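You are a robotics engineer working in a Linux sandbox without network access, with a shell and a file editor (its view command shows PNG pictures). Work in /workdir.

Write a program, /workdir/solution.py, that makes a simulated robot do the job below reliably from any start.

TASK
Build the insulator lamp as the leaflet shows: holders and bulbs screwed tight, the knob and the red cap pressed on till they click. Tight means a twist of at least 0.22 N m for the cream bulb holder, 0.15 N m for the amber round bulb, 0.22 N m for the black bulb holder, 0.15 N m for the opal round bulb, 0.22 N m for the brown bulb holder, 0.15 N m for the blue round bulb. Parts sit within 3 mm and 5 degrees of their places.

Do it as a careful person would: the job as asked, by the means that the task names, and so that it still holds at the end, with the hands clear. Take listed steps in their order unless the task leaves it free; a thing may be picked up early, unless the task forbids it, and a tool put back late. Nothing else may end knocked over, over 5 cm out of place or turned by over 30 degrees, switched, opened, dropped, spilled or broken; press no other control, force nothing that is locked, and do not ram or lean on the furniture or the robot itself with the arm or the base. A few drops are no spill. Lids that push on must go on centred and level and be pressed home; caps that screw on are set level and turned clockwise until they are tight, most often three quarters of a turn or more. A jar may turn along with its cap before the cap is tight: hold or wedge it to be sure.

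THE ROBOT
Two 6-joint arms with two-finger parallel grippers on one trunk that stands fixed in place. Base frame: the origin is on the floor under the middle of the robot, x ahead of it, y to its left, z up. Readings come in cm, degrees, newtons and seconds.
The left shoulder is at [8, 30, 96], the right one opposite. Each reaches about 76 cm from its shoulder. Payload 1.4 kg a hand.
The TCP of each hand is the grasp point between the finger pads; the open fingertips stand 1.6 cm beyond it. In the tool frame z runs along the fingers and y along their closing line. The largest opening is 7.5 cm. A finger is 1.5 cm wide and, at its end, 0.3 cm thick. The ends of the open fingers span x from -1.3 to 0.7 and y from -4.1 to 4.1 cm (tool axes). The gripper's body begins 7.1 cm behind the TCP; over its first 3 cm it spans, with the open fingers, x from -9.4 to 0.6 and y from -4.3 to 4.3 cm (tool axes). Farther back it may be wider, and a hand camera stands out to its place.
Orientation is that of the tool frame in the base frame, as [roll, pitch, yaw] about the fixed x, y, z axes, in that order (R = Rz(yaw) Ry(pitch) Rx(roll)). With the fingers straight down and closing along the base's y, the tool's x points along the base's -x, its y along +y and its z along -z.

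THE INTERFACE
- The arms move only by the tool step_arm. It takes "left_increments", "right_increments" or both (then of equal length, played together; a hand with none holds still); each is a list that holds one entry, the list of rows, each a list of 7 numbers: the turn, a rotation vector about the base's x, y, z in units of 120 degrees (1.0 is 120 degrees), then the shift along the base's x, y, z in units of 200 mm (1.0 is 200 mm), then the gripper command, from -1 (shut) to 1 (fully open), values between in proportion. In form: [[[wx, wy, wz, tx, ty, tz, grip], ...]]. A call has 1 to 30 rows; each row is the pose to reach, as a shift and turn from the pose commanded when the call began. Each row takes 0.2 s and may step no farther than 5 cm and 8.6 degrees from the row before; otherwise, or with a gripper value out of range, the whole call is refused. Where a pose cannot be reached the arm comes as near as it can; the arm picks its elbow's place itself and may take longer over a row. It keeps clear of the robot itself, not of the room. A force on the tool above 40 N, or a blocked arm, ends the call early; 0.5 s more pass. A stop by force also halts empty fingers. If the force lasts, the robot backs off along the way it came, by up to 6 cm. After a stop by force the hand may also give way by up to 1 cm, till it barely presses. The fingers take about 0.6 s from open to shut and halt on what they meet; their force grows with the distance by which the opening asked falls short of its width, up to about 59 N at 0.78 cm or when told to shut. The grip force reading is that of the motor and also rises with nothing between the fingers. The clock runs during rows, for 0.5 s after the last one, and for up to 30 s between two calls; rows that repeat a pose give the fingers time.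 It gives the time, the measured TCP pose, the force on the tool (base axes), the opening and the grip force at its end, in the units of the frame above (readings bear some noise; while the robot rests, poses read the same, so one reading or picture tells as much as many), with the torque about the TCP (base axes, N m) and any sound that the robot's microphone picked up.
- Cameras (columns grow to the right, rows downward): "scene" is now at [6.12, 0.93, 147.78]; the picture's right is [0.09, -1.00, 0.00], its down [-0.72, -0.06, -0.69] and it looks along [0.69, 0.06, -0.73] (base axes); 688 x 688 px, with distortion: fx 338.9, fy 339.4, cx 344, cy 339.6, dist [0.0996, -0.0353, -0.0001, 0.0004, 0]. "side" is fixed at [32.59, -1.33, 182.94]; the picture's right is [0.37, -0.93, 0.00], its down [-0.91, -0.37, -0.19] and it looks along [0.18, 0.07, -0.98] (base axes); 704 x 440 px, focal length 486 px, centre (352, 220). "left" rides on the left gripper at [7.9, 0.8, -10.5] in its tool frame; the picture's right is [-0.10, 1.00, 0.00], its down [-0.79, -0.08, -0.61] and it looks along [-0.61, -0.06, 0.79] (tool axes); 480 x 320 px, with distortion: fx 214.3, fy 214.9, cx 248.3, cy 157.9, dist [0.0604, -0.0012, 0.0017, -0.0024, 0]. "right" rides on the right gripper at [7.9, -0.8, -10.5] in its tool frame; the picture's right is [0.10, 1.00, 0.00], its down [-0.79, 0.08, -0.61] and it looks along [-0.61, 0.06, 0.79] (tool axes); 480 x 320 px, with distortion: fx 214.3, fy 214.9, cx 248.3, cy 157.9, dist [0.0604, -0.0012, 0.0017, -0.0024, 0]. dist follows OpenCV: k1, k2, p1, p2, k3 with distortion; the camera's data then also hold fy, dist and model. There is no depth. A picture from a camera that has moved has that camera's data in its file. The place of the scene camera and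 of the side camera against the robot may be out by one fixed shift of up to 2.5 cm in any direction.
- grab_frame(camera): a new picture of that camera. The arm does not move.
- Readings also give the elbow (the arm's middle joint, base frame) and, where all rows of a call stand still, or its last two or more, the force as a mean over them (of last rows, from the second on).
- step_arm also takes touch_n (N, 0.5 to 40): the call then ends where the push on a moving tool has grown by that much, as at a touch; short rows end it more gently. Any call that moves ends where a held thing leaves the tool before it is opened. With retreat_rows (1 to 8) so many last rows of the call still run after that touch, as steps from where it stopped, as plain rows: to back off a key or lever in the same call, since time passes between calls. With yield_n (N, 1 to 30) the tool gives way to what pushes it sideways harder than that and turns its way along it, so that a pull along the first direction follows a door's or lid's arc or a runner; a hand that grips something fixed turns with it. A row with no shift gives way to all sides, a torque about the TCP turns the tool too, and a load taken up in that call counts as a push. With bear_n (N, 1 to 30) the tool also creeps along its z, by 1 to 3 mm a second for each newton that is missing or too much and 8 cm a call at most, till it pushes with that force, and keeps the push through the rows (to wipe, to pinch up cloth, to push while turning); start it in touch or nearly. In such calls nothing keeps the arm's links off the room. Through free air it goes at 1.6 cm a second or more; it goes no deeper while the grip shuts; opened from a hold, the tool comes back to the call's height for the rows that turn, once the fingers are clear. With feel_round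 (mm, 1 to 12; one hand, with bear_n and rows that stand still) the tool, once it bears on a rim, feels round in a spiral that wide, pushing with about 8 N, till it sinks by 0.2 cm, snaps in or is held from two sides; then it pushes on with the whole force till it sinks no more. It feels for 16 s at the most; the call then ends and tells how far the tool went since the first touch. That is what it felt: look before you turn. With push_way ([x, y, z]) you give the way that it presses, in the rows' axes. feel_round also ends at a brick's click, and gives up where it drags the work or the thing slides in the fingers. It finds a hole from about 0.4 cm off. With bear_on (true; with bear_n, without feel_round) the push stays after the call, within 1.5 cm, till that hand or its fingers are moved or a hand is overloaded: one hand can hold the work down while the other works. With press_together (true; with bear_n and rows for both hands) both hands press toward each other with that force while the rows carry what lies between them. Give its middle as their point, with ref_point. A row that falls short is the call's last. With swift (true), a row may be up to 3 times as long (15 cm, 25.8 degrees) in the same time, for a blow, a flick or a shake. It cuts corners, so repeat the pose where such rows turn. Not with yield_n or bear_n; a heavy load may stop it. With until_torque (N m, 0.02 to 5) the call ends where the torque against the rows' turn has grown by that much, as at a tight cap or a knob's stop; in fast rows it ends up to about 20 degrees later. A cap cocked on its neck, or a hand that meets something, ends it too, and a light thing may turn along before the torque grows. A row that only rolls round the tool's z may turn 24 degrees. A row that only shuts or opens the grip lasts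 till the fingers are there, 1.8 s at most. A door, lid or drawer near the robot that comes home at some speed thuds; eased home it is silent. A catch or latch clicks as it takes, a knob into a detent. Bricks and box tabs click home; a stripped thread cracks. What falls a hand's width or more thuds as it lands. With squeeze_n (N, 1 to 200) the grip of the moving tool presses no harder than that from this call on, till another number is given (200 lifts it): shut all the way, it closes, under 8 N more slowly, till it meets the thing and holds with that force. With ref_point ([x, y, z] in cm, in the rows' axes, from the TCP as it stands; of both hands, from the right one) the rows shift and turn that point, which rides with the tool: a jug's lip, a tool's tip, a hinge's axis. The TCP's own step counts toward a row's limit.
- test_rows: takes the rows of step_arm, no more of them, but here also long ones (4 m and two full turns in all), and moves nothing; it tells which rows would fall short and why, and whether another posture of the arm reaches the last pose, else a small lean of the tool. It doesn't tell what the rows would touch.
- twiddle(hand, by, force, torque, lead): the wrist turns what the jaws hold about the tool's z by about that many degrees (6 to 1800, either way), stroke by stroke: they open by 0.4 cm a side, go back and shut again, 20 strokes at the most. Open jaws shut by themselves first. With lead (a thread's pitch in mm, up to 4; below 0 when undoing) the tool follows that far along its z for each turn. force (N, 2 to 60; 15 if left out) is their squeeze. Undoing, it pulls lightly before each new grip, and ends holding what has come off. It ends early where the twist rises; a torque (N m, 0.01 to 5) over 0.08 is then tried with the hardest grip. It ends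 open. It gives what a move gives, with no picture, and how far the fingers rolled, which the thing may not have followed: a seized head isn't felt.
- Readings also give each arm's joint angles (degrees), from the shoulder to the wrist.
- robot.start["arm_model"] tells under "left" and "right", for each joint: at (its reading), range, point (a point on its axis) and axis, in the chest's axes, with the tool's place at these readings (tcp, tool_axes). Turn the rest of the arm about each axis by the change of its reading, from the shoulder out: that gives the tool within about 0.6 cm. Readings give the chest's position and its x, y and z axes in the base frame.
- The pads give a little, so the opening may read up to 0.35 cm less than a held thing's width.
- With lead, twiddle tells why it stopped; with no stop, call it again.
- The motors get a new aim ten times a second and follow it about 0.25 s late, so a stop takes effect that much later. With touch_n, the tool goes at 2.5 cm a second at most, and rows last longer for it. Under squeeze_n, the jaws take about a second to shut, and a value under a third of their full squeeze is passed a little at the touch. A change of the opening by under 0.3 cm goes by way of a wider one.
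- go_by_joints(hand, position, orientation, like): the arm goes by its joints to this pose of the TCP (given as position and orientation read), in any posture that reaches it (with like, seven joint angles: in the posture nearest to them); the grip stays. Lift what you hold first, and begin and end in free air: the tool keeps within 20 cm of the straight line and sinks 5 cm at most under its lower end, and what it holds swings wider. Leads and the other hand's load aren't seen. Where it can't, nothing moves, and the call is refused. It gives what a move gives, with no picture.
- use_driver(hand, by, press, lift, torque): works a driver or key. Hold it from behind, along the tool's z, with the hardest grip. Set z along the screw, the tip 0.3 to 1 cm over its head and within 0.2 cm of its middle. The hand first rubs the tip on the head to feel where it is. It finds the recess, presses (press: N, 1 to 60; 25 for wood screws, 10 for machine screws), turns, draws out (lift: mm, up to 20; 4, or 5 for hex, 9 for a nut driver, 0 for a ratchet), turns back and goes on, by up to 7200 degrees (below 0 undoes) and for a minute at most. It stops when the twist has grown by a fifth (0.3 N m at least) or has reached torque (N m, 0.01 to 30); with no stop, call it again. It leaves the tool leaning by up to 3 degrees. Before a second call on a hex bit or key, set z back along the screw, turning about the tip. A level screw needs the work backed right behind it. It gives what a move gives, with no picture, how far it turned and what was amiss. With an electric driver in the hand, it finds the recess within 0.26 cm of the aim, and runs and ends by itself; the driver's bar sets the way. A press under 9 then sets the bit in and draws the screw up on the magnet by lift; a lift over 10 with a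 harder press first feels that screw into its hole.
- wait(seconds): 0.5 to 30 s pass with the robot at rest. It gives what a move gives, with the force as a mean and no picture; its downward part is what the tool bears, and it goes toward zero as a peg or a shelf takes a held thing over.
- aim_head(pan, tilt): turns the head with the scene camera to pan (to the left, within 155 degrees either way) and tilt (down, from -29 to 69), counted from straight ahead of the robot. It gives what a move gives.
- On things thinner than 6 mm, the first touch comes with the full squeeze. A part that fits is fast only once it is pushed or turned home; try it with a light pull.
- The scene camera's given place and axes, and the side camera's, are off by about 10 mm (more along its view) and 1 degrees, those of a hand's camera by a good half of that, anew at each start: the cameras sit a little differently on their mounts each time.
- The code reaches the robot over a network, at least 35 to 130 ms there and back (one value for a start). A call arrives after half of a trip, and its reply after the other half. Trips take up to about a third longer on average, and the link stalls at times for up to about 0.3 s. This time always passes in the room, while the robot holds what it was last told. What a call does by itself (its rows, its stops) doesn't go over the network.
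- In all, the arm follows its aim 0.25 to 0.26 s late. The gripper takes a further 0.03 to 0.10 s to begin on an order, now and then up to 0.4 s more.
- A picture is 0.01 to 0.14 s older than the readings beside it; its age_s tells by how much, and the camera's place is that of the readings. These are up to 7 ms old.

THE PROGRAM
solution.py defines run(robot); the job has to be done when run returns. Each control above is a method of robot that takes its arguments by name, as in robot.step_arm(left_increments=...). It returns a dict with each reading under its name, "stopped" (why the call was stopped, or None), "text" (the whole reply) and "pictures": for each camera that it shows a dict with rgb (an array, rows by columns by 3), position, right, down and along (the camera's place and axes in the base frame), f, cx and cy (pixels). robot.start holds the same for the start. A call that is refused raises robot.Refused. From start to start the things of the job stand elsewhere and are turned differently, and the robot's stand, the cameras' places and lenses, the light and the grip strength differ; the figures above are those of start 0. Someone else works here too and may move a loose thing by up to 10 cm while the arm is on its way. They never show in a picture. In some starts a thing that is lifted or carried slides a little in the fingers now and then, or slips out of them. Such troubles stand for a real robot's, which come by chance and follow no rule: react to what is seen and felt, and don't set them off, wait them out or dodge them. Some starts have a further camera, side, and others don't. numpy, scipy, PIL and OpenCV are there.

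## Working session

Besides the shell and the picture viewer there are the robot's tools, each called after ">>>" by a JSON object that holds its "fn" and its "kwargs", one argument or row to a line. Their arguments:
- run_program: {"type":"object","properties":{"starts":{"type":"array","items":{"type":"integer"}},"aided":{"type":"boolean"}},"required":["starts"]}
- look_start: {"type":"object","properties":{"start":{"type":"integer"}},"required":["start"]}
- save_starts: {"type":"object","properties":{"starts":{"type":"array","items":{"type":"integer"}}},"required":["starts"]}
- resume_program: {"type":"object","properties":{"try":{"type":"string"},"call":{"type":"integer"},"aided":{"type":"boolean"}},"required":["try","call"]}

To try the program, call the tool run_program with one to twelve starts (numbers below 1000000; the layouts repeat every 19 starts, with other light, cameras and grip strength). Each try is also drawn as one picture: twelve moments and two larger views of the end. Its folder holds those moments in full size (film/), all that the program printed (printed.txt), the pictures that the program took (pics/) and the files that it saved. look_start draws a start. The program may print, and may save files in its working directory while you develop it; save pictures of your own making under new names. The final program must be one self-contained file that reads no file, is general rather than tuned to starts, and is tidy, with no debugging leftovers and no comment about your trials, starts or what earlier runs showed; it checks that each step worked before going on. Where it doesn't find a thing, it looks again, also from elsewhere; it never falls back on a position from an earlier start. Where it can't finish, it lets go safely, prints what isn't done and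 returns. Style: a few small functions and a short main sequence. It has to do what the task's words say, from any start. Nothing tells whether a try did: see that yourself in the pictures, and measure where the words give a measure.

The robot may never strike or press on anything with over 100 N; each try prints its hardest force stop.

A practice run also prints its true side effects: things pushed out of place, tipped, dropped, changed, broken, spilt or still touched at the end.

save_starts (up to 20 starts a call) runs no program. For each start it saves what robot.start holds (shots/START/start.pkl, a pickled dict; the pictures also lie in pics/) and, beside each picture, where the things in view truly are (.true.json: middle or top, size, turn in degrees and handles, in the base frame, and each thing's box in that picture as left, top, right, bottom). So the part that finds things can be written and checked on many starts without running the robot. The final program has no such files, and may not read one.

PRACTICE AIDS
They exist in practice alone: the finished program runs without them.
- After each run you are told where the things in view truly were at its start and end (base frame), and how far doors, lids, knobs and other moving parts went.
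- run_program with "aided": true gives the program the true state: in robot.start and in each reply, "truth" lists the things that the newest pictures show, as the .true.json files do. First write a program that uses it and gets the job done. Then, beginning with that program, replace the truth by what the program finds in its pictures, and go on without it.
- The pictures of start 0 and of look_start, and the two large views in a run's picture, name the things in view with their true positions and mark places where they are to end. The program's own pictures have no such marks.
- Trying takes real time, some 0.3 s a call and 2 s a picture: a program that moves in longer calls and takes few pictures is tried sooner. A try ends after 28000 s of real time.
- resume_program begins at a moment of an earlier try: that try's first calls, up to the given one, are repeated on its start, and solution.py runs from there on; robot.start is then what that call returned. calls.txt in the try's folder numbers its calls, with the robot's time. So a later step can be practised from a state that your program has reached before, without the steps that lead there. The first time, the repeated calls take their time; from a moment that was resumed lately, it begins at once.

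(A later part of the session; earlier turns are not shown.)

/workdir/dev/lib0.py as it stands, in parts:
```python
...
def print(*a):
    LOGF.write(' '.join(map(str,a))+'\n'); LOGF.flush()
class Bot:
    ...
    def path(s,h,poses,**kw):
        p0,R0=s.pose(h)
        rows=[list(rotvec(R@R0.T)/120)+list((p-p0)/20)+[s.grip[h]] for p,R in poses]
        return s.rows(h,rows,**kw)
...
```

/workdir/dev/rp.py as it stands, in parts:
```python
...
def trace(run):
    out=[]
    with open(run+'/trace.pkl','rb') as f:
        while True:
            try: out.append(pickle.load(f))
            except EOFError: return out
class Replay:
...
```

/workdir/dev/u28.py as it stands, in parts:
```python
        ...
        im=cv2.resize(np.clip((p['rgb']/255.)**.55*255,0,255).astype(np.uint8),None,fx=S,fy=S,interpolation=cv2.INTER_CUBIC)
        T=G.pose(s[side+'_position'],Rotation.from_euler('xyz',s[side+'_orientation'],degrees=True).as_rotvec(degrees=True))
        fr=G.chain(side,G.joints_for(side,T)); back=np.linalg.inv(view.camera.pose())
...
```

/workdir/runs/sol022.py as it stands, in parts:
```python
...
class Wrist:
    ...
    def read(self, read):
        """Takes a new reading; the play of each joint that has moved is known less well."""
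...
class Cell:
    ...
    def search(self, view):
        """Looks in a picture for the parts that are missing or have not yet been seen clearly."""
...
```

View /tmp/s.png

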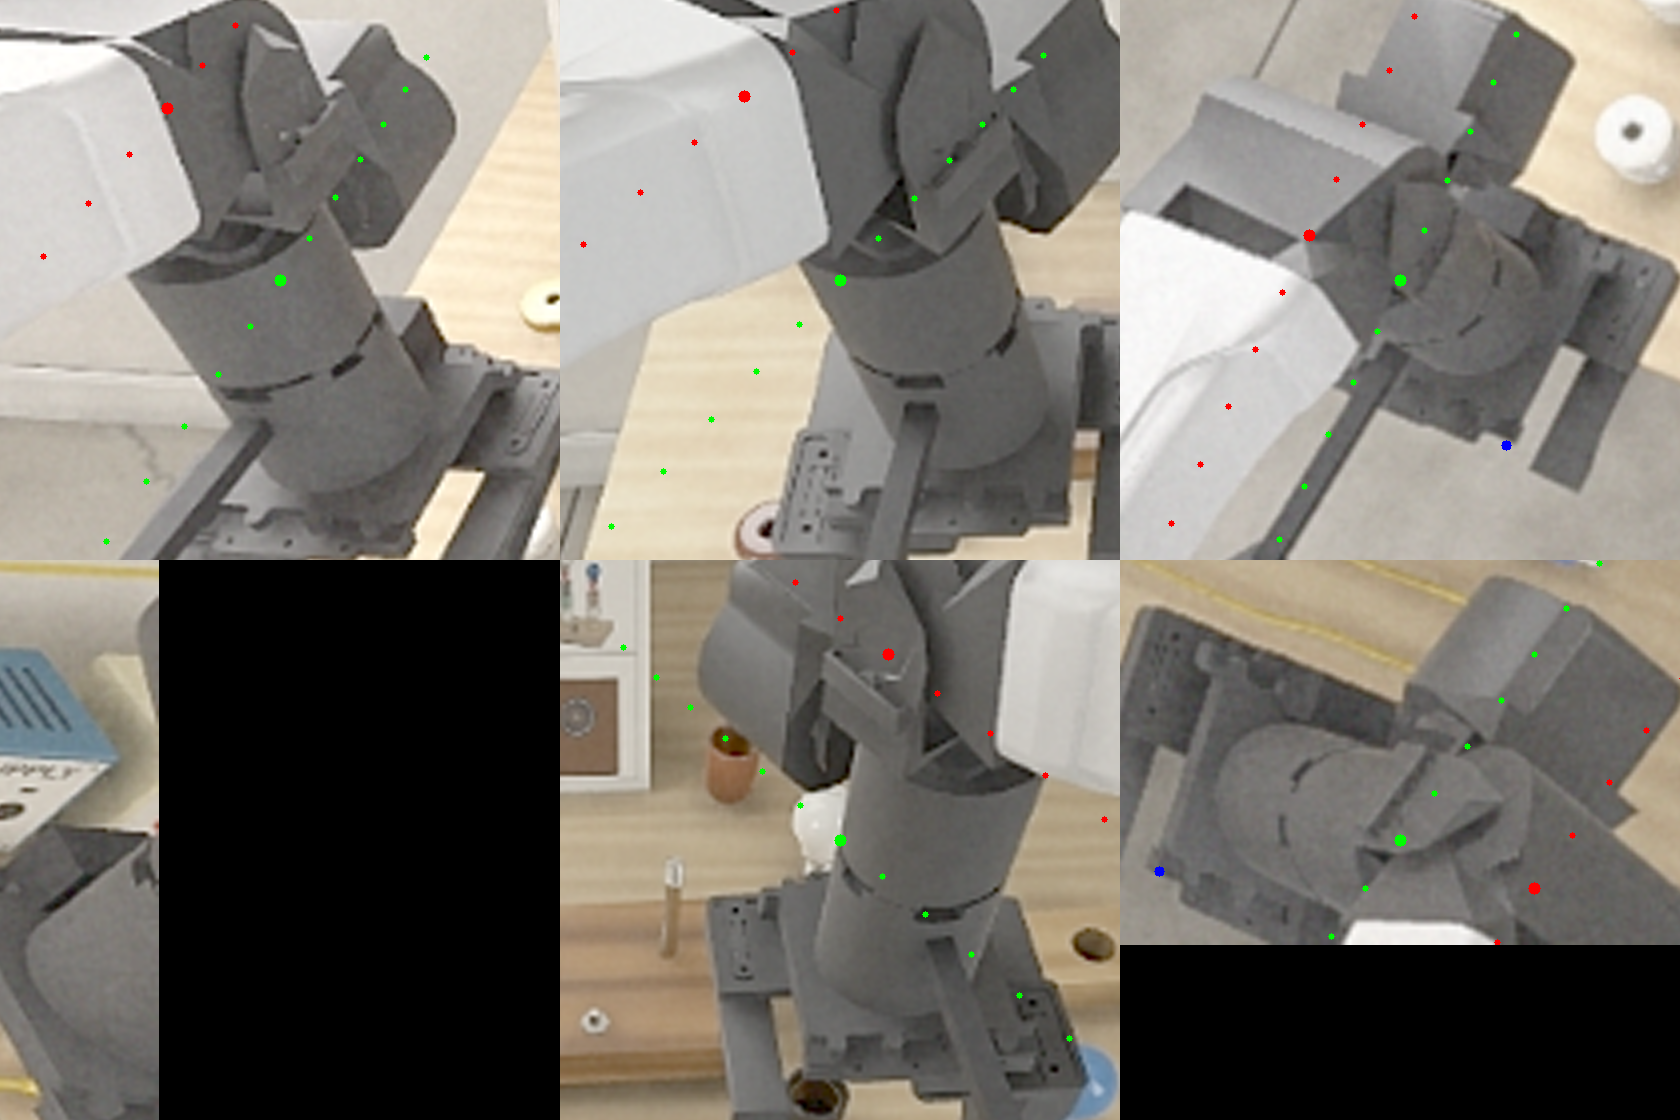

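```bash
cd /workdir; grep -v "^  found\|   sink\|   probe\|lined\|  at \|CHECKP\|  moving" runs/022_start159/dbg.txt | cut -c1-170 | awk '/====== 0/{p=1} p' | awk '/====== 2/{q=1} q' | head -120
```

```text
====== 2 Step(name='brass cup', peg='short rod', seat=0) real 434
  missing copper sleeve [0. 0. 0.] [0. 0. 1.] False
PICK brass cup left [32.17  6.27 74.  ] cost 1.34 tilt 30 yaw -46
  look #111 q 0.75 m 0.67 s 1.00 [32.24  6.18 74.  ] err[ 0.24 -0.22 -0.  ] tilt 0 z 74.0 base err[ 0.29 -0.19] bk86 bb57 n11
   #118 > stopped in row 4 (left hand): the held thing left the tool; the commanded pose is now the measured one
TROUBLE the brass cup slipped out of the fingers 
  missing copper sleeve [0. 0. 0.] [0. 0. 1.] False
  missing copper sleeve [0. 0. 0.] [0. 0. 1.] False
PICK brass cup left [32.07  6.26 74.  ] cost 1.35 tilt 30 yaw -50
  look #126 q 0.76 m 0.67 s 1.00 [32.13  6.25 74.  ] err[ 0.23 -0.15 -0.  ] tilt 0 z 74.0 base err[ 0.29 -0.17] bk82 bb60 n10
  held #133 q 0.82/0.82 moved [ 0.05 -0.01  0.03] [-0.48 -0.96] axis [0.47 0.27] err[ 0.33 -0.17  0.05] tilt 1 z 79.2 base err[ 0.29 -0.17] bk81 bb66 n10
FIT Step(name='brass cup', peg='short rod', seat=0) cost 1.63 tilt 29 yaw -25
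  held #135 q 0.73/0.73 moved [ 0.01 -0.01  0.  ] [-0.15 -0.2 ] axis [-0.45  0.85] err[ 0.38 -0.1   0.09] tilt 1 z 87.0 base err[ 0.27 -0.16] rc93 bb73 bk91 n7
  held #137 q 0.76/0.76 moved [ 0.01 -0.   -0.  ] [-0.13 -0.18] axis [-0.19  0.39] err[ 0.35 -0.07  0.12] tilt 1 z 85.1 base err[ 0.27 -0.16] rc95 bb74 bk89 n7
  held #144 q 0.60/0.63 moved [ 0.  0. -0.] [ 0.05 -0.01] axis [0.1  0.33] err[ 0.37 -0.11  0.  ] tilt 1 z 78.2 base err[ 0.27 -0.16] bb67 rc82 bk83 n7
  look #148 q 0.69 m 0.66 s 0.75 [ 1.49 10.29  4.19] err[ 0.33 -0.12 -0.01] tilt 0 z 78.2 base err[ 0.27 -0.15] bc69 rc89 bb75 bk87 n8
====== 3 Step(name='brass cup', peg='long rod', seat=0) real 674
  missing copper sleeve [0. 0. 0.] [0. 0. 1.] False
PICK brass cup right [32.42 23.19 74.  ] cost 1.44 tilt 50 yaw 63
  look #154 q 0.68 m 0.47 s 0.90 [32.47 23.45 74.  ] err[ 0.27  0.35 -0.  ] tilt 0 z 74.0 base err[ 0.26 -0.15]  n3
  look #159 q 0.49 m 0.14 s 1.00 [32.37 23.38 74.  ] err[ 0.17  0.28 -0.  ] tilt 0 z 74.0 base err[ 0.23 -0.13]  n3
TROUBLE the brass cup is not between the fingers 
  missing copper sleeve [0. 0. 0.] [0. 0. 1.] False
  missing copper sleeve [0. 0. 0.] [0. 0. 1.] False
PICK brass cup left [ 36.34 -13.71  74.  ] cost 1.41 tilt 50 yaw -53
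  look #169 q 0.79 m 0.69 s 1.00 [ 36.36 -13.75  74.  ] err[ 0.26 -0.35 -0.  ] tilt 0 z 74.0 base err[ 0.23 -0.13] bk80 bb55 n10
  held #177 q 0.55/0.57 moved [ 0.02 -0.01  0.07] [-0.75 -1.51] axis [0.48 0.79] err[ 0.29 -0.31  0.05] tilt 1 z 78.8 base err[ 0.24 -0.14] bk81 bb68 n8
FIT Step(name='brass cup', peg='long rod', seat=0) cost 2.60 tilt 49 yaw -40
  held #179 q 0.70/0.70 moved [-0.02  0.01 -0.  ] [0.4  0.43] axis [-0.92  0.55] err[ 0.48 -0.2   0.05] tilt 1 z 92.8 base err[ 0.25 -0.13] bb66 n6
  held #181 q 0.66/0.66 moved [-0.02  0.    0.  ] [0.14 0.09] axis [ 0.44 -0.46] err[ 0.37 -0.19  0.01] tilt 2 z 89.9 base err[ 0.23 -0.15] bk96 bb68 n7
  held #193 q 0.72/0.72 moved [-0.02 -0.01  0.01] [-0.1  -0.11] axis [0.2  0.17] err[ 0.33 -0.3   0.  ] tilt 1 z 78.4 base err[ 0.18 -0.18] bb42 bk85 rc87 bc71 n8
  look #197 q 0.61 m 0.62 s 0.76 [ 1.44 -0.03  4.21] err[ 0.2  -0.24  0.01] tilt 0 z 78.2 base err[ 0.18 -0.19] bc61 bb73 bk75 n8
====== 4 Step(name='brass cup', peg='third rod', seat=0) real 902
  missing copper sleeve [0. 0. 0.] [0. 0. 1.] False
PICK brass cup right [32.37 23.33 74.  ] cost 3.36 tilt 35 yaw 92
  look #203 q 0.69 m 0.57 s 1.00 [32.29 23.2  74.  ] err[ 0.09  0.1  -0.  ] tilt 0 z 74.0 base err[ 0.17 -0.18]  n3
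  held #211 q 0.74/0.74 moved [-0.04  0.01 -0.02] [ 0.5  -1.14] axis [ 0.47 -0.35] err[0.07 0.04 0.16] tilt 1 z 78.8 base err[ 0.19 -0.18]  n2
FIT Step(name='brass cup', peg='third rod', seat=0) cost 2.24 tilt 34 yaw 35
  held #213 q 0.62/0.62 moved [-0.02  0.01  0.01] [-0.01 -0.27] axis [-1.02 -0.63] err[ 0.41 -0.19 -0.11] tilt 0 z 90.5 base err[ 0.27 -0.19] bc70 bk95 bb77 rc77 bc81 n9
  held #215 q 0.64/0.64 moved [-0.02  0.    0.01] [ 0.06 -0.08] axis [ 0.24 -0.38] err[ 0.5  -0.21 -0.11] tilt 1 z 87.8 base err[ 0.28 -0.18] bc71 bk82 bb79 rc78 bc81 n9
  held #222 q 0.52/0.62 moved [-0.03  0.    0.02] [0.03 0.4 ] axis [-0.22  0.19] err[ 0.44 -0.09 -0.11] tilt 1 z 78.2 base err[ 0.3  -0.18] bc62 bb65 bk83 rc80 bc77 n10
  look #226 q 0.59 m 0.73 s 0.77 [  1.48 -10.26   4.2 ] err[ 0.32 -0.22  0.  ] tilt 0 z 78.2 base err[ 0.3  -0.17] bc59 bc68 bk92 bb77 rc82 bc79 n10
====== 5 Step(name='brown insulator', peg='short rod', seat=1.2) real 997
  missing copper sleeve [0. 0. 0.] [0. 0. 1.] False
PICK brown insulator left [44.21 19.69 74.  ] cost 0.03 tilt 35 yaw -9
  look #230 q 0.70 m 0.93 s 1.00 [44.31 19.59 74.  ] err[ 0.31 -0.11 -0.01] tilt 0 z 74.0 base err[ 0.3  -0.16] bc62 rc88 bc49 bb51 bc66 n10
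  held #239 q 0.69/0.69 moved [-0.09  0.   -0.04] [0.15 0.83] axis [ 2.27 -0.74] err[ 0.37 -0.05  0.01] tilt 2 z 79.1 base err[ 0.28 -0.17] bc59 rc81 bb62 bc46 bk86 bc66 
FIT Step(name='brown insulator', peg='short rod', seat=1.2) cost 0.14 tilt 36 yaw -25
  held #241 q 0.70/0.70 moved [ 0.   -0.01  0.  ] [-0.13 -0.27] axis [-0.75  0.78] err[ 0.29 -0.09  0.11] tilt 1 z 86.9 base err[ 0.21 -0.14] bc65 bc64 rc98 bb73 bk84 bc5
  held #243 q 0.67/0.67 moved [-0.01 -0.   -0.  ] [-0.05  0.07] axis [ 0.19 -0.08] err[ 0.24 -0.13  0.05] tilt 0 z 85.0 base err[ 0.21 -0.15] bc67 bc68 rc92 bb78 bk84 bc5
  held #248 q 0.70/0.70 moved [-0.01  0.   -0.01] [ 0.01 -0.17] axis [-0.28 -0.07] err[ 0.32 -0.17  0.03] tilt 1 z 79.4 base err[ 0.21 -0.15] bc53 rc88 bb72 bk69 bc58 bc6
  look #252 q 0.68 m 0.87 s 0.83 [ 1.45 10.21  5.43] err[ 0.22 -0.01  0.02] tilt 0 z 79.4 base err[ 0.21 -0.16] bi68 bc49 bc64 rc95 bb73 bk82 bc50 n11
====== 6 Step(name='white insulator', peg='long rod', seat=1.2) real 1067
  unsure copper sleeve [ 76.26 -20.25  75.08] [-0.33 -0.94  0.  ] err[ 16.5  -23.16  -0.02] tilt 90 z 73.7 base err[ 0.21 -0.16]
PICK white insulator left [47.79 30.26 74.  ] cost 0.04 tilt 45 yaw 3
  look #256 q 0.48 m 0.50 s 0.93 [47.81 30.17 74.  ] err[ 0.31 -0.03 -0.  ] tilt 0 z 74.0 base err[ 0.21 -0.16] bc50 bb71 n4
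  held #264 q 0.65/0.65 moved [-0.17 -0.01 -0.07] [-0.14  3.39] axis [5.14 0.28] err[ 0.3  -0.11 -0.01] tilt 2 z 78.9 base err[ 0.23 -0.15] bi74 bc60 bb86 n4
FIT Step(name='white insulator', peg='long rod', seat=1.2) cost 0.19 tilt 49 yaw -35
  held #266 q 0.56/0.56 moved [-0.01  0.01  0.02] [ 0.14 -0.26] axis [-0.06 -0.38] err[ 0.32 -0.05  0.06] tilt 3 z 91.2 base err[ 0.18 -0.14] bc56 bb65 n7
  held #268 q 0.56/0.60 moved [-0.02  0.01  0.01] [ 0.06 -0.17] axis [-0.45 -0.21] err[ 0.2  -0.1   0.04] tilt 4 z 90.2 base err[ 0.17 -0.14] bc57 bb69 n7
  held #275 q 0.72/0.72 moved [0.   0.01 0.01] [0.09 0.08] axis [ 0.31 -0.02] err[ 0.26 -0.17 -0.03] tilt 3 z 79.3 base err[ 0.15 -0.12] bc60 bb67 bc66 bk74 rc88 bi68 bc4
  look #279 q 0.57 m 0.78 s 0.80 [ 1.45 -0.01  5.44] err[ 0.09 -0.05  0.03] tilt 0 z 79.4 base err[ 0.14 -0.12] wi57 bc59 bc55 bk87 bb72 n10
====== 7 Step(name='copper sleeve', peg='third rod', seat=1.2) real 1164
  endangered copper sleeve [ 76.19 -20.29  75.08] inf
  aside? copper sleeve inf 10
  shift? None inf
  drop copper sleeve [ 76.19 -20.29  75.08]
TROUBLE no hand can fetch the copper sleeve 
  missing copper sleeve [ 76.19 -20.29  75.08] [-0.33 -0.94  0.  ] False
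  missing copper sleeve [ 76.19 -20.28  75.08] [-0.33 -0.94  0.  ] False
  missing copper sleeve [ 76.2  -20.28  75.08] [-0.33 -0.94  0.  ] False
  missing copper sleeve [ 76.19 -20.27  75.08] [-0.33 -0.94  0.  ] False
lookout 12 0.70
  missing copper sleeve [ 76.19 -20.28  75.08] [-0.33 -0.94  0.  ] False
lookout 14 0.66
  missing copper sleeve [ 76.18 -20.28  75.08] [-0.33 -0.94  0.  ] False
lookout 18 0.68
  missing copper sleeve [ 76.17 -20.29  75.08] [-0.33 -0.94  0.  ] False
lookout 16 0.72
  missing copper sleeve [ 76.17 -20.29  75.08] [-0.33 -0.94  0.  ] False
lookout 8 0.69
  missing copper sleeve [ 76.17 -20.29  75.08] [-0.33 -0.94  0.  ] False
lookout 7 0.74
  missing copper sleeve [ 76.2  -20.29  75.08] [-0.33 -0.94  0.  ] False
lookout 14 0.77
  missing copper sleeve [ 76.21 -20.29  75.08] [-0.33 -0.94  0.  ] False
lookout 13 0.76
  missing copper sleeve [ 76.21 -20.29  75.08] [-0.33 -0.94  0.  ] False
lookout 11 0.74
  missing copper sleeve [ 76.21 -20.28  75.08] [-0.33 -0.94  0.  ] False
lookout 11 0.74
  missing copper sleeve [ 76.2  -20.28  75.08] [-0.33 -0.94  0.  ] False
lookout 13 0.72
  missing copper sleeve [ 76.2  -20.28  75.08] [-0.33 -0.94  0.  ] False
lookout 8 0.67
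TROUBLE the copper sleeve is nowhere to be seen 
  missing copper sleeve [ 76.2  -20.27  75.08] [-0.33 -0.94  0.  ] False
  missing copper sleeve [ 76.2  -20.27  75.08] [-0.33 -0.94  0.  ] False
  missing copper sleeve [ 76.2  -20.27  75.08] [-0.33 -0.94  0.  ] False
  missing copper sleeve [ 76.19 -20.27  75.08] [-0.33 -0.94  0.  ] False
lookout 12 0.71
  missing copper sleeve [ 76.2  -20.27  75.08] [-0.33 -0.94  0.  ] False
lookout 13 0.64
  missing copper sleeve [ 76.19 -20.26  75.08] [-0.33 -0.94  0.  ] False
lookout 18 0.70
  missing copper sleeve [ 76.19 -20.27  75.08] [-0.33 -0.94  0.  ] False
lookout 16 0.72
  missing copper sleeve [ 76.19 -20.26  75.08] [-0.33 -0.94  0.  ] False
lookout 8 0.67
  missing copper sleeve [ 76.19 -20.27  75.08] [-0.33 -0.94  0.  ] False
lookout 7 0.74
  missing copper sleeve [ 76.2  -20.27  75.08] [-0.33 -0.94  0.  ] False
lookout 14 0.76
  missing copper sleeve [ 76.19 -20.29  75.08] [-0.33 -0.94  0.  ] False
lookout 12 0.76
  missing copper sleeve [ 76.19 -20.29  75.08] [-0.33 -0.94  0.  ] False
lookout 11 0.75
  missing copper sleeve [ 76.19 -20.29  75.08] [-0.33 -0.94  0.  ] False
lookout 11 0.74
  missing copper sleeve [ 76.18 -20.29  75.08] [-0.33 -0.94  0.  ] False
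```

```bash
cd /workdir; sed -n '/====== 0/,/====== 1/p' runs/022_start159/dbg.txt | cut -c1-190 | head -24; python - <<'EOF'
import sys; sys.path.insert(0,'/workdir/dev')
from rp import *
r='/workdir/runs/022_start159'
a=cv2.imread(r+'/end.jpg'); R=Replay(r)
fs=[f for f in R.files.values() if 'scene' in f]; print(len(fs)); b=cv2.imread(fs[-1])
cv2.imwrite('/tmp/s.png',cv2.resize(b[220:420,200:520],None,fx=4,fy=4,interpolation=cv2.INTER_CUBIC))
EOF
```

```text
====== 0 Step(name='red cap', peg='switch', seat=0.05) real 148
CHECKPOINT 0 call 31 clock 79.3
  endangered copper sleeve [61.78  0.63 74.  ] inf
  aside? copper sleeve 6.43906874029171 10
PICK copper sleeve left [61.78  0.63 74.  ] cost 6.44 tilt 50 yaw -70
  look #34 q 0.74 m 0.74 s 1.00 [61.85  0.83 74.  ] err[ 0.25 -0.07 -0.02] tilt 0 z 74.0 base err[ 0.21 -0.21] bb49 n7
  at [-0.04  0.08  0.13] 0.78 e31 #41 t101 F[ 1.9  0.4 -0.1] T[-0.03  0.    0.02] w3.34 g0.0
  held #44 q 0.90/0.90 moved [-0.09  0.    0.  ] [0.09 1.21] axis [ 1.45 -1.81] err[ 0.31 -0.07  0.01] tilt 1 z 79.0 base err[ 0.21 -0.17] bb50 n6
SET DOWN copper sleeve [32. -8. 74.] [0. 0. 1.] cost 0.05 0 True tilt 51 yaw -55
   #45 > heard: thud / stopped in row 12 (left hand): the held thing left the tool; the commanded pose is now the measured one
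TROUBLE the copper sleeve slipped out of the fingers 
  missing copper sleeve [0. 0. 0.] [0. 0. 1.] False
  missing copper sleeve [0. 0. 0.] [0. 0. 1.] False
PICK red cap right [33.06 -2.11 74.  ] cost 1.33 tilt 30 yaw 40
  look #54 q 0.92 m 0.89 s 1.00 [33.   -2.08 74.  ]  bb75 n10
  at [0.03 0.01 0.05] 0.97 e113 #61 t150 F[1. 0. 1.] T[ 0.03 -0.04  0.02] w2.97 g0.1
  held #64 q 0.97/0.97 moved [0.02 0.   0.01] [ 0.02 -0.38] axis [-0.31  0.48]  bb79 n10
FIT Step(name='red cap', peg='switch', seat=0.05) cost 3.38 tilt 30 yaw 40
  held #66 q 0.95/0.95 moved [ 0.01  0.   -0.01] [ 0.02 -0.27] axis [-0.88 -0.64]  bb81 n5
  held #68 q 0.95/0.95 moved [ 0.01  0.   -0.  ] [ 0.   -0.21] axis [-0.24 -0.13]  bb81 n4
  lined up [-0.04 -0.06 -0.05] #69 t159 F[ 0.1 -0.2  0.8] T[-0.04 -0.03 -0.02] w1.67 g42.1
   probe -0.15 0
    sink [0.02 0.1  0.2 ] out 0.23 r 0.2 [2.2 1.  0.4] [-0.26 -0.28]
  held #71 q 0.92/0.92 moved [ 0.01  0.   -0.01] [0.04 0.17] axis [-0.23 -0.21]  bb74 n5
36
```

View /tmp/s.png

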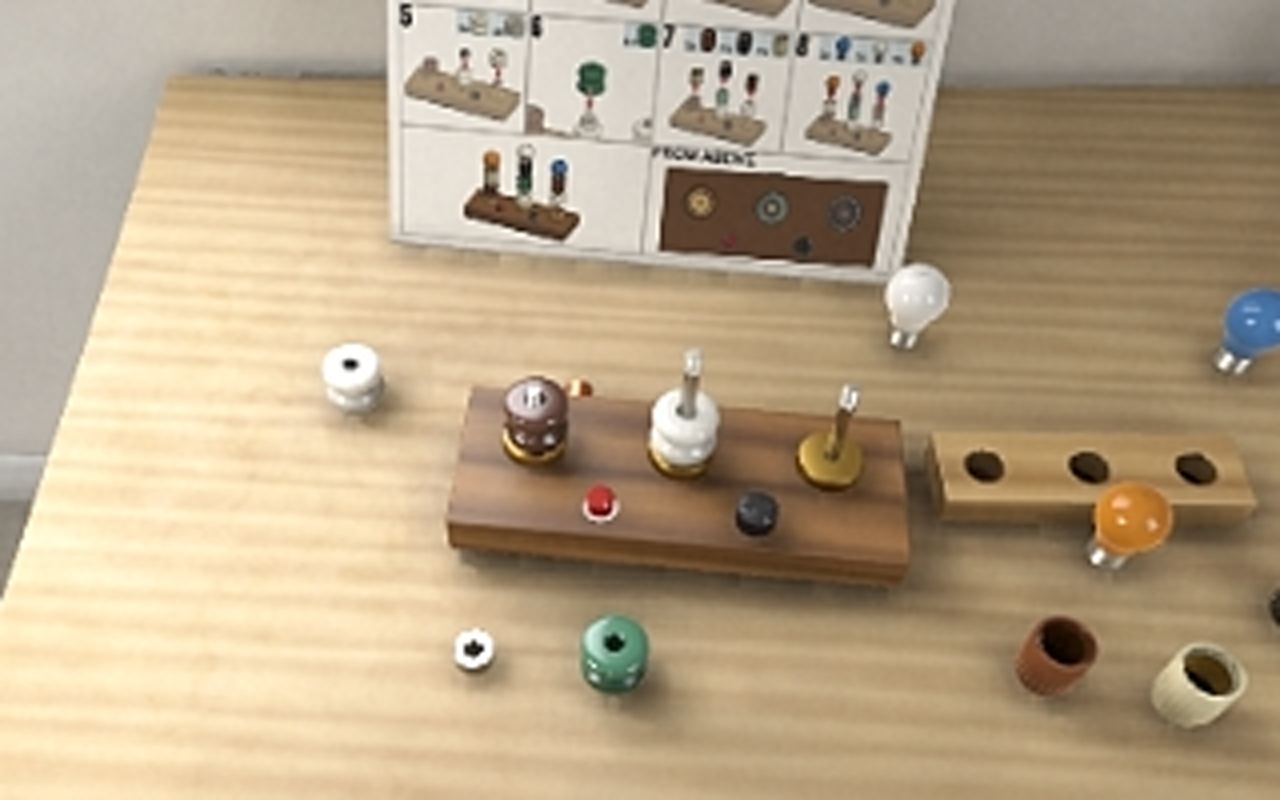

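```bash
cd /workdir; cat > dev/u29.py <<'EOF'
"slips: where they happened and what followed"
import sys; sys.path.insert(0,'/workdir/dev')
from rp import *
for run in sorted(sum([glob.glob(f'/workdir/runs/{r}_start*') for r in sys.argv[1:]],[])):
    L=open(run+'/dbg.txt').read().split('\n'); T=None
    for i,l in enumerate(L):
        if l.startswith('TROUBLE') and 'slipped' in l:
            T=T or {t[0]:t for t in trace(run)}; name=l[12:l.index(' slipped')]
            j=max(k for k in range(i) if L[k].startswith(('PICK','TIGHTEN'))); side='left' if 'left' in L[j] else 'right'
            m=re.search(r'#(\d+) > (.*)',L[i-1]); phase=[x.split()[0] for x in L[j:i] if x.startswith(('FIT','SET','  lined','   probe','    press'))]
            nxt=next((x for x in L[i:] if x.startswith(('  found '+name,'  unsure '+name,'  missing '+name))),'')
            print(run[-12:],name,re.search(r'\[.*?\]',L[j])[0],phase[-1:],m and (np.round(T[int(m[1])][3][side+'_position']),m[2][:40]),'->',re.sub(r'\s+',' ',nxt)[:7],re.sub(r'\s+',' ',' '.join(re.findall(r'\[.*?\]',nxt)[:3])))
EOF
python dev/u29.py 013 014 016 018 022
```

```text
/014_start29 s cup the brass cup [30.09 14.29 74.  ] ['FIT'] (array([30., 15., 82.]), 'stopped in row 1 (right hand): the held ') ->  
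/014_start33 k knob the black knob [ 35.48 -29.77  74.  ] [] (array([ 35., -29.,  82.]), 'stopped in row 5 (right hand): the held ') ->  
/016_start39 red cap [36.1   4.51 74.  ] [] None ->  found  [35.9 4.33 74. ] [0. 0. 1.]
/016_start39 brown insulator [40.4  36.65 74.  ] [] None ->  found  [39.72 36.57 74. ] [0. 0. 1.] [-0.08 0.27 -0. ]
/016_start39 cream holder [ 23.89 -28.82  74.  ] [] None ->  found  [ 82.89 -12.02 75.89] [0.06 1. 0. ] [58.83 19.17 -0.61]
/016_start40 black knob [36.48 35.47 74.  ] [] None ->  found  [36.17 35.4 74. ] [0. 0. 1.]
/016_start40 brass cup [61.16 33.   74.  ] [] None ->  found  [60.87 33.03 74. ] [0. 0. 1.] [-0.13 0.33 0. ]
/016_start40 white insulator [49.69 36.08 74.  ] ['FIT'] (array([48., 25., 93.]), 'stopped in row 10 (left hand): the held ') ->  found  [34.13 40.8 74. ] [0. 0. 1.] [-0.47 0.4 -0. ]
/016_start40 copper sleeve [40.72 26.76 74.  ] [] None ->  found  [39.85 26.71 74. ] [0. 0. 1.] [-0.35 0.31 -0.02]
/016_start41 brass cup [41.68 37.21 74.  ] ['FIT'] (array([41., 29., 90.]), 'heard: thud / stopped in row 9 (left han') ->  found  [39.81 37.15 74. ] [0. 0. 1.] [-0.19 0.35 0. ]
/016_start41 steel collar [59.29 10.95 74.  ] [] None ->  found  [59.26 11.1 74. ] [0. 0. 1.] [ 0.06 0.2 -0.02]
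/016_start41 white insulator [57.07 30.32 74.  ] ['FIT'] (array([56., 30., 83.]), 'stopped in row 1 (left hand): the held t') ->  found  [53.49 31.37 76.2 ] [-0.67 0.74 0. ] [-0.01 0.2 0.1 ]
/016_start41 black holder [ 40.57 -21.95  74.  ] [] None ->  found  [ 40.32 -21.66 74. ] [0. 0. 1.] [ 0.22 -0.06 0. ]
/016_start41 blue bulb [32.68 -2.78 74.  ] [] None ->  found  [32.6 -2.87 74. ] [0. 0. 1.] [ 0.1 0.03 -0. ]
/016_start42 brass cup [29.69  9.68 74.  ] [] None ->  found  [29.7 9.98 74. ] [0. 0. 1.] [-0.2 0.28 0. ]
/016_start42 white insulator [29.3  46.34 74.  ] [] None ->  found  [28.79 45.93 74. ] [0. 0. 1.] [ 0.09 0.13 -0. ]
/016_start42 brown holder [62.39 -5.25 74.  ] [] None ->  found  [62.17 -5.39 74. ] [0. 0. 1.] [ 0.17 -0.09 0. ]
/016_start45 white insulator [47.8 30.5 74. ] [] (array([47., 30., 83.]), 'stopped in row 5 (left hand): the held t') ->  found  [47.15 30.53 74. ] [0. 0. 1.] [ 0.45 0.33 -0. ]
/016_start46 steel collar [36.34 18.55 74.  ] [] None ->  found  [37.35 21.2 74. ] [0. 0. 1.] [-0.05 0. -0.02]
/016_start46 steel collar [37.35 21.2  74.  ] [] None ->  found  [37.02 24.57 74. ] [0. 0. 1.] [-0.08 -0.03 -0.02]
/016_start49 green insulator [65.38 27.09 74.  ] ['FIT'] (array([62., 26., 96.]), 'stopped in row 7 (left hand): the held t') ->  found  [66.06 27.4 76.2 ] [ 0.99 -0.16 0. ] [0.13 0.41 0.1 ]
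/016_start50 copper sleeve [34.24  2.37 74.  ] [] (array([34.,  3., 83.]), 'stopped in row 4 (right hand): the held ') ->  found  [34.75 1.53 74. ] [0. 0. 1.] [-0.05 0.43 -0.02]
/016_start50 white insulator [62.64 43.04 74.  ] [] (array([62., 42., 82.]), 'stopped in row 4 (left hand): the held t') ->  found  [63.16 44.47 76.2 ] [0.5 0.86 0. ] [0.47 0.72 0.1 ]
/016_start57 brass cup [70.23 43.86 74.  ] [] (array([68., 44., 83.]), 'stopped in row 1 (left hand): the held t') ->  found  [69.89 43.77 74. ] [0. 0. 1.] [ 0.79 -0.03 0. ]
/016_start57 copper sleeve [43.69 -0.79 74.  ] [] (array([43., -1., 83.]), 'stopped in row 4 (right hand): the held ') ->  found  [43.45 -1.05 74. ] [0. 0. 1.] [ 0.55 -0.25 -0.02]
018_start134 cream holder [ 24.07 -29.05  74.  ] [] None ->  found  [ 23.91 -29.15 74. ] [ 0. -0. 1.] [-0.09 -0.35 0. ]
018_start134 amber bulb [ 30.61 -14.48  74.  ] [] None ->  found  [ 30.33 -14.59 74. ] [-0. -0. 1.] [ 0.03 -0.09 -0.01]
018_start143 brass cup [24.44 16.99 74.  ] [] (array([24., 17., 82.]), 'stopped in row 5 (left hand): the held t') ->  found  [24.39 17.01 74. ] [0. 0. 1.] [-0.21 0.11 -0. ]
018_start145 copper sleeve [41.41  8.07 74.  ] [] (array([41.,  8., 83.]), 'stopped in row 5 (right hand): the held ') ->  found  [39.92 7.79 74. ] [-0. 0. 1.] [ 0.22 0.49 -0.01]
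018_start148 black holder [ 38.46 -26.03  74.  ] [] None ->  found  [ 37.94 -26. 74. ] [-0. 0. 1.] [ 0.14 -0.3 0. ]
018_start148 opal bulb [ 70.38 -24.27  74.  ] [] None ->  found  [ 70.06 -24.31 74. ] [-0. -0. 1.] [ 0.06 -0.31 -0. ]
022_start159 copper sleeve [61.78  0.63 74.  ] ['SET'] (array([50., -5., 99.]), 'heard: thud / stopped in row 12 (left ha') ->  missin [0. 0. 0.] [0. 0. 1.]
022_start159 brass cup [32.17  6.27 74.  ] [] (array([32.,  7., 82.]), 'stopped in row 4 (left hand): the held t') ->  found  [32.07 6.26 74. ] [0. 0. 1.] [ 0.17 -0.14 -0. ]
022_start160 white insulator [65.75 49.67 74.  ] [] (array([65., 49., 83.]), 'stopped in row 5 (left hand): the held t') ->  found  [65.38 50.17 74. ] [0. 0. 1.] [ 0.88 1.17 -0. ]
022_start166 brown insulator [34.49 35.1  74.  ] ['FIT'] (array([48., 27., 90.]), 'stopped in row 9 (left hand): the held t') ->  found  [37.71 25.5 74. ] [-0. -0. 1.] [-0.19 -0.1 -0. ]
022_start168 brass cup [54.56 29.64 74.  ] ['FIT'] (array([55., 14., 90.]), 'stopped in row 11 (left hand): the held ') ->  unsure [55.29 23.45 74. ] [ 0. -0. 1.] [0.09 0.05 0. ]
022_start168 brown insulator [37.68 10.9  74.  ] ['FIT'] (array([41., 10., 95.]), 'stopped in row 8 (left hand): the held t') ->  found  [36.12 4.94 76.2 ] [0.13 0.99 0. ] [ 0.36 -0.08 0.1 ]
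```

```bash
cd /workdir; cat dev/u19.py; sed -n 125,249p src/a_geom.py | grep -n "def eased" -A12; sed -n 236,249p src/a_geom.py; for r in runs/022_start*; do echo $r $(grep -c SHIFT $r/dbg.txt) $(grep -h "^END" $r/dbg.txt); done
```

```text
"offline plan check of all layouts from ck_0 checkpoints"
import os; os.environ['OMP_NUM_THREADS']='1'; os.environ['OPENBLAS_NUM_THREADS']='1'
import sys,glob,time,pickle,numpy as np; sys.path.insert(0,'/workdir/dev'); import rp
G=rp.load(os.environ.get('SOL','/workdir/solution.py')); ns=G.ns; Z=G.Z; norm=np.linalg.norm
class R: n=0; start={}; truth=None
def get(st):
    fs=glob.glob(f'/workdir/runs/*_start{st}/ck_0_*.pkl')+glob.glob(f'/workdir/runs/cks/ck_{st}_*.pkl')
    if not fs:
        S,L=pickle.load(open(f'/workdir/runs/010_start{st}/log.pkl','rb')); r=R(); r.start=S; r.wait=lambda **k:dict(S,stopped=None); cell=G.Cell(r)
        for l in L:
            r.grab_frame=lambda camera:dict(pictures={camera:l['pic']})
            if l['cam']=='scene': cell.glance()
            else: v=cell.arms[l['cam']=='right'].look(); cell.doubt(v); cell.search(v)
        os.makedirs('/workdir/runs/cks',exist_ok=True); os.chdir('/workdir/runs/cks'); CK(cell,st); os.chdir('/tmp/fk'); return cell
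    cell=G.restore(R(),fs[-1]); cell.phantoms=[]; cell.shifts=0; cell.site=G.pose()
    for p in cell.parts: p.lost=False; p.sure=True; p.last_seen=None; p.solids=[G.SHAPES[p.kind]]; p.shape=p.solids[0]
    return cell
_n={}; exec(compile(open(os.environ.get('SOL','/workdir/solution.py')).read(),'s','exec'),_n); import types; CK=types.FunctionType(_n['checkpoint'].__code__,ns)
OUT=[]
def ty(T): return G.tilt_yaw(T).split()[1]
def pick(hold,part):
    OUT.append(f"{part.kind[:3]} {hold.arm.side[0].upper()}{ty(part.pose()@hold.grip)}:{hold.cost:.1f}"+(str(part.foot()[:2].round()) if hold.cost>4 else '')); hold.arm.held=part; part.was=part.pose()
    T=np.linalg.inv(hold.grip); ax=G.unit(T[:3,2]*[1,0,1]); part.parent=hold.arm.wrist; part.origin=G.pose(T[:3,3]*[1,0,1],G.Y*np.degrees(np.arctan2(ax[0],ax[2])))
def set_down(arm,wanted=None):
    part=arm.held; rest,tool=G.place_for(arm,wanted); OUT[-1]+='>%s%s'%(rest[:2,3].round(),'' if rest[2,2]>.9 else 'L'); part.parent=None; part.origin=rest; arm.held=None
def fit_on(arm,step):
    part=arm.held; h=G.seat_hold(G.Room(arm.cell,part),arm,part,step,np.linalg.inv(part.origin)); OUT[-1]+='=%.1f'%h.cost
    if h.cost==np.inf: return False
    part.parent=arm.cell.base; part.origin=G.on_peg(step,0)[0]; part.step=step; arm.held=None; return True
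def tighten(cell,part):
    h,sw=G.plan_stroke(cell,part); OUT[-1]+=f"({h.arm.side[0].upper()}{ty(part.pose()@h.grip)},{sw},{h.cost:.1f})" if h else '(NONE)'
def shift_base(cell,shift):
    shift=shift-cell.base.foot(); OUT.append('SHIFT%s'%shift[:2].round(1)); cell.base.origin=G.pose(shift)@cell.base.origin
ns.update(shift_base=shift_base,pick=pick,set_down=set_down,fit_on=fit_on,tighten=tighten,clear_hands=lambda c:0,look_round=lambda a:0,ATTEMPTS=1)
if __name__=='__main__':
  for st in map(int,sys.argv[1:]):
    cell=get(st); cell.glance=lambda:0; OUT.clear(); t=time.time()
    for step in G.STEPS:
        if not G.persist(cell,G.do_step,step): OUT.append('FAILED '+step.name)
    print(st,st%19,cell.base.foot()[:2].round(),' | '.join(OUT),'%.0fs'%(time.time()-t),flush=True)
2:def eased(joints):
3-    """These joint angles with the elbow kept bent, since a stretched arm is hard to steer."""
4-    bend = max(LOWEST[2] - max(joints[2], 0), 0)
5-    return joints + [0, -0.49 * bend, bend + max(-joints[2], 0), -0.51 * bend, 0, 0]
6-
7-
8-# ---------------------------------------------------------------- shapes
9-
10-class Round:
11-    """A turned solid. Its profile of (radius, height) runs from the foot over the outside to the top."""
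12-    SPOKES = np.array([(np.cos(a), np.sin(a), 0) for a in np.arange(48) * np.pi / 24])
13-
14-    def __init__(self, profile, at=(0, 0, 0)):
HOLES = [Round([(1.6, 3), (1.42, 3), (1.42, 2.9)], (0, y, 0)) for y in (-7, 0, 7)]
RACK = [box(2.9, 10.5, 0, 3), *HOLES]


def resting(kind, lean, yaw=0):
    """The pose of a part that touches the ground, with its middle over the origin and its axis leaning toward yaw."""
    shape, T = SHAPES[kind], pose(turn=Y * lean)
    lowest = (shape.profile @ [-abs(T[2, 0]), T[2, 2]]).min()
    return pose(turn=Z * yaw) @ pose([-T[0, 2] * shape.height / 2, 0, -lowest]) @ T


def lying(kind, step):
    """The poses of a part on its side, every step degrees round."""
    return [resting(kind, 78 if kind == "bulb" else 90, yaw) for yaw in range(0, 360, step)]
runs/022_start152 0 END 1941.2 real 4202
runs/022_start154 0 END 1699.0 real 3920
runs/022_start155 0 END 1670.6 real 3615
runs/022_start159 0 END 1444.3 real 2493
runs/022_start160 0 END 1836.3 real 3994
runs/022_start161 0 END 1860.4 real 4019
runs/022_start162 2 END 1874.9 real 3922
runs/022_start164 9 END 2146.2 real 4270
runs/022_start165 9 END 2040.7 real 4332
runs/022_start166 0 END 1832.7 real 4166
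runs/022_start168 0 END 1835.5 real 4014
runs/022_start169 0 END 1698.7 real 3727
```

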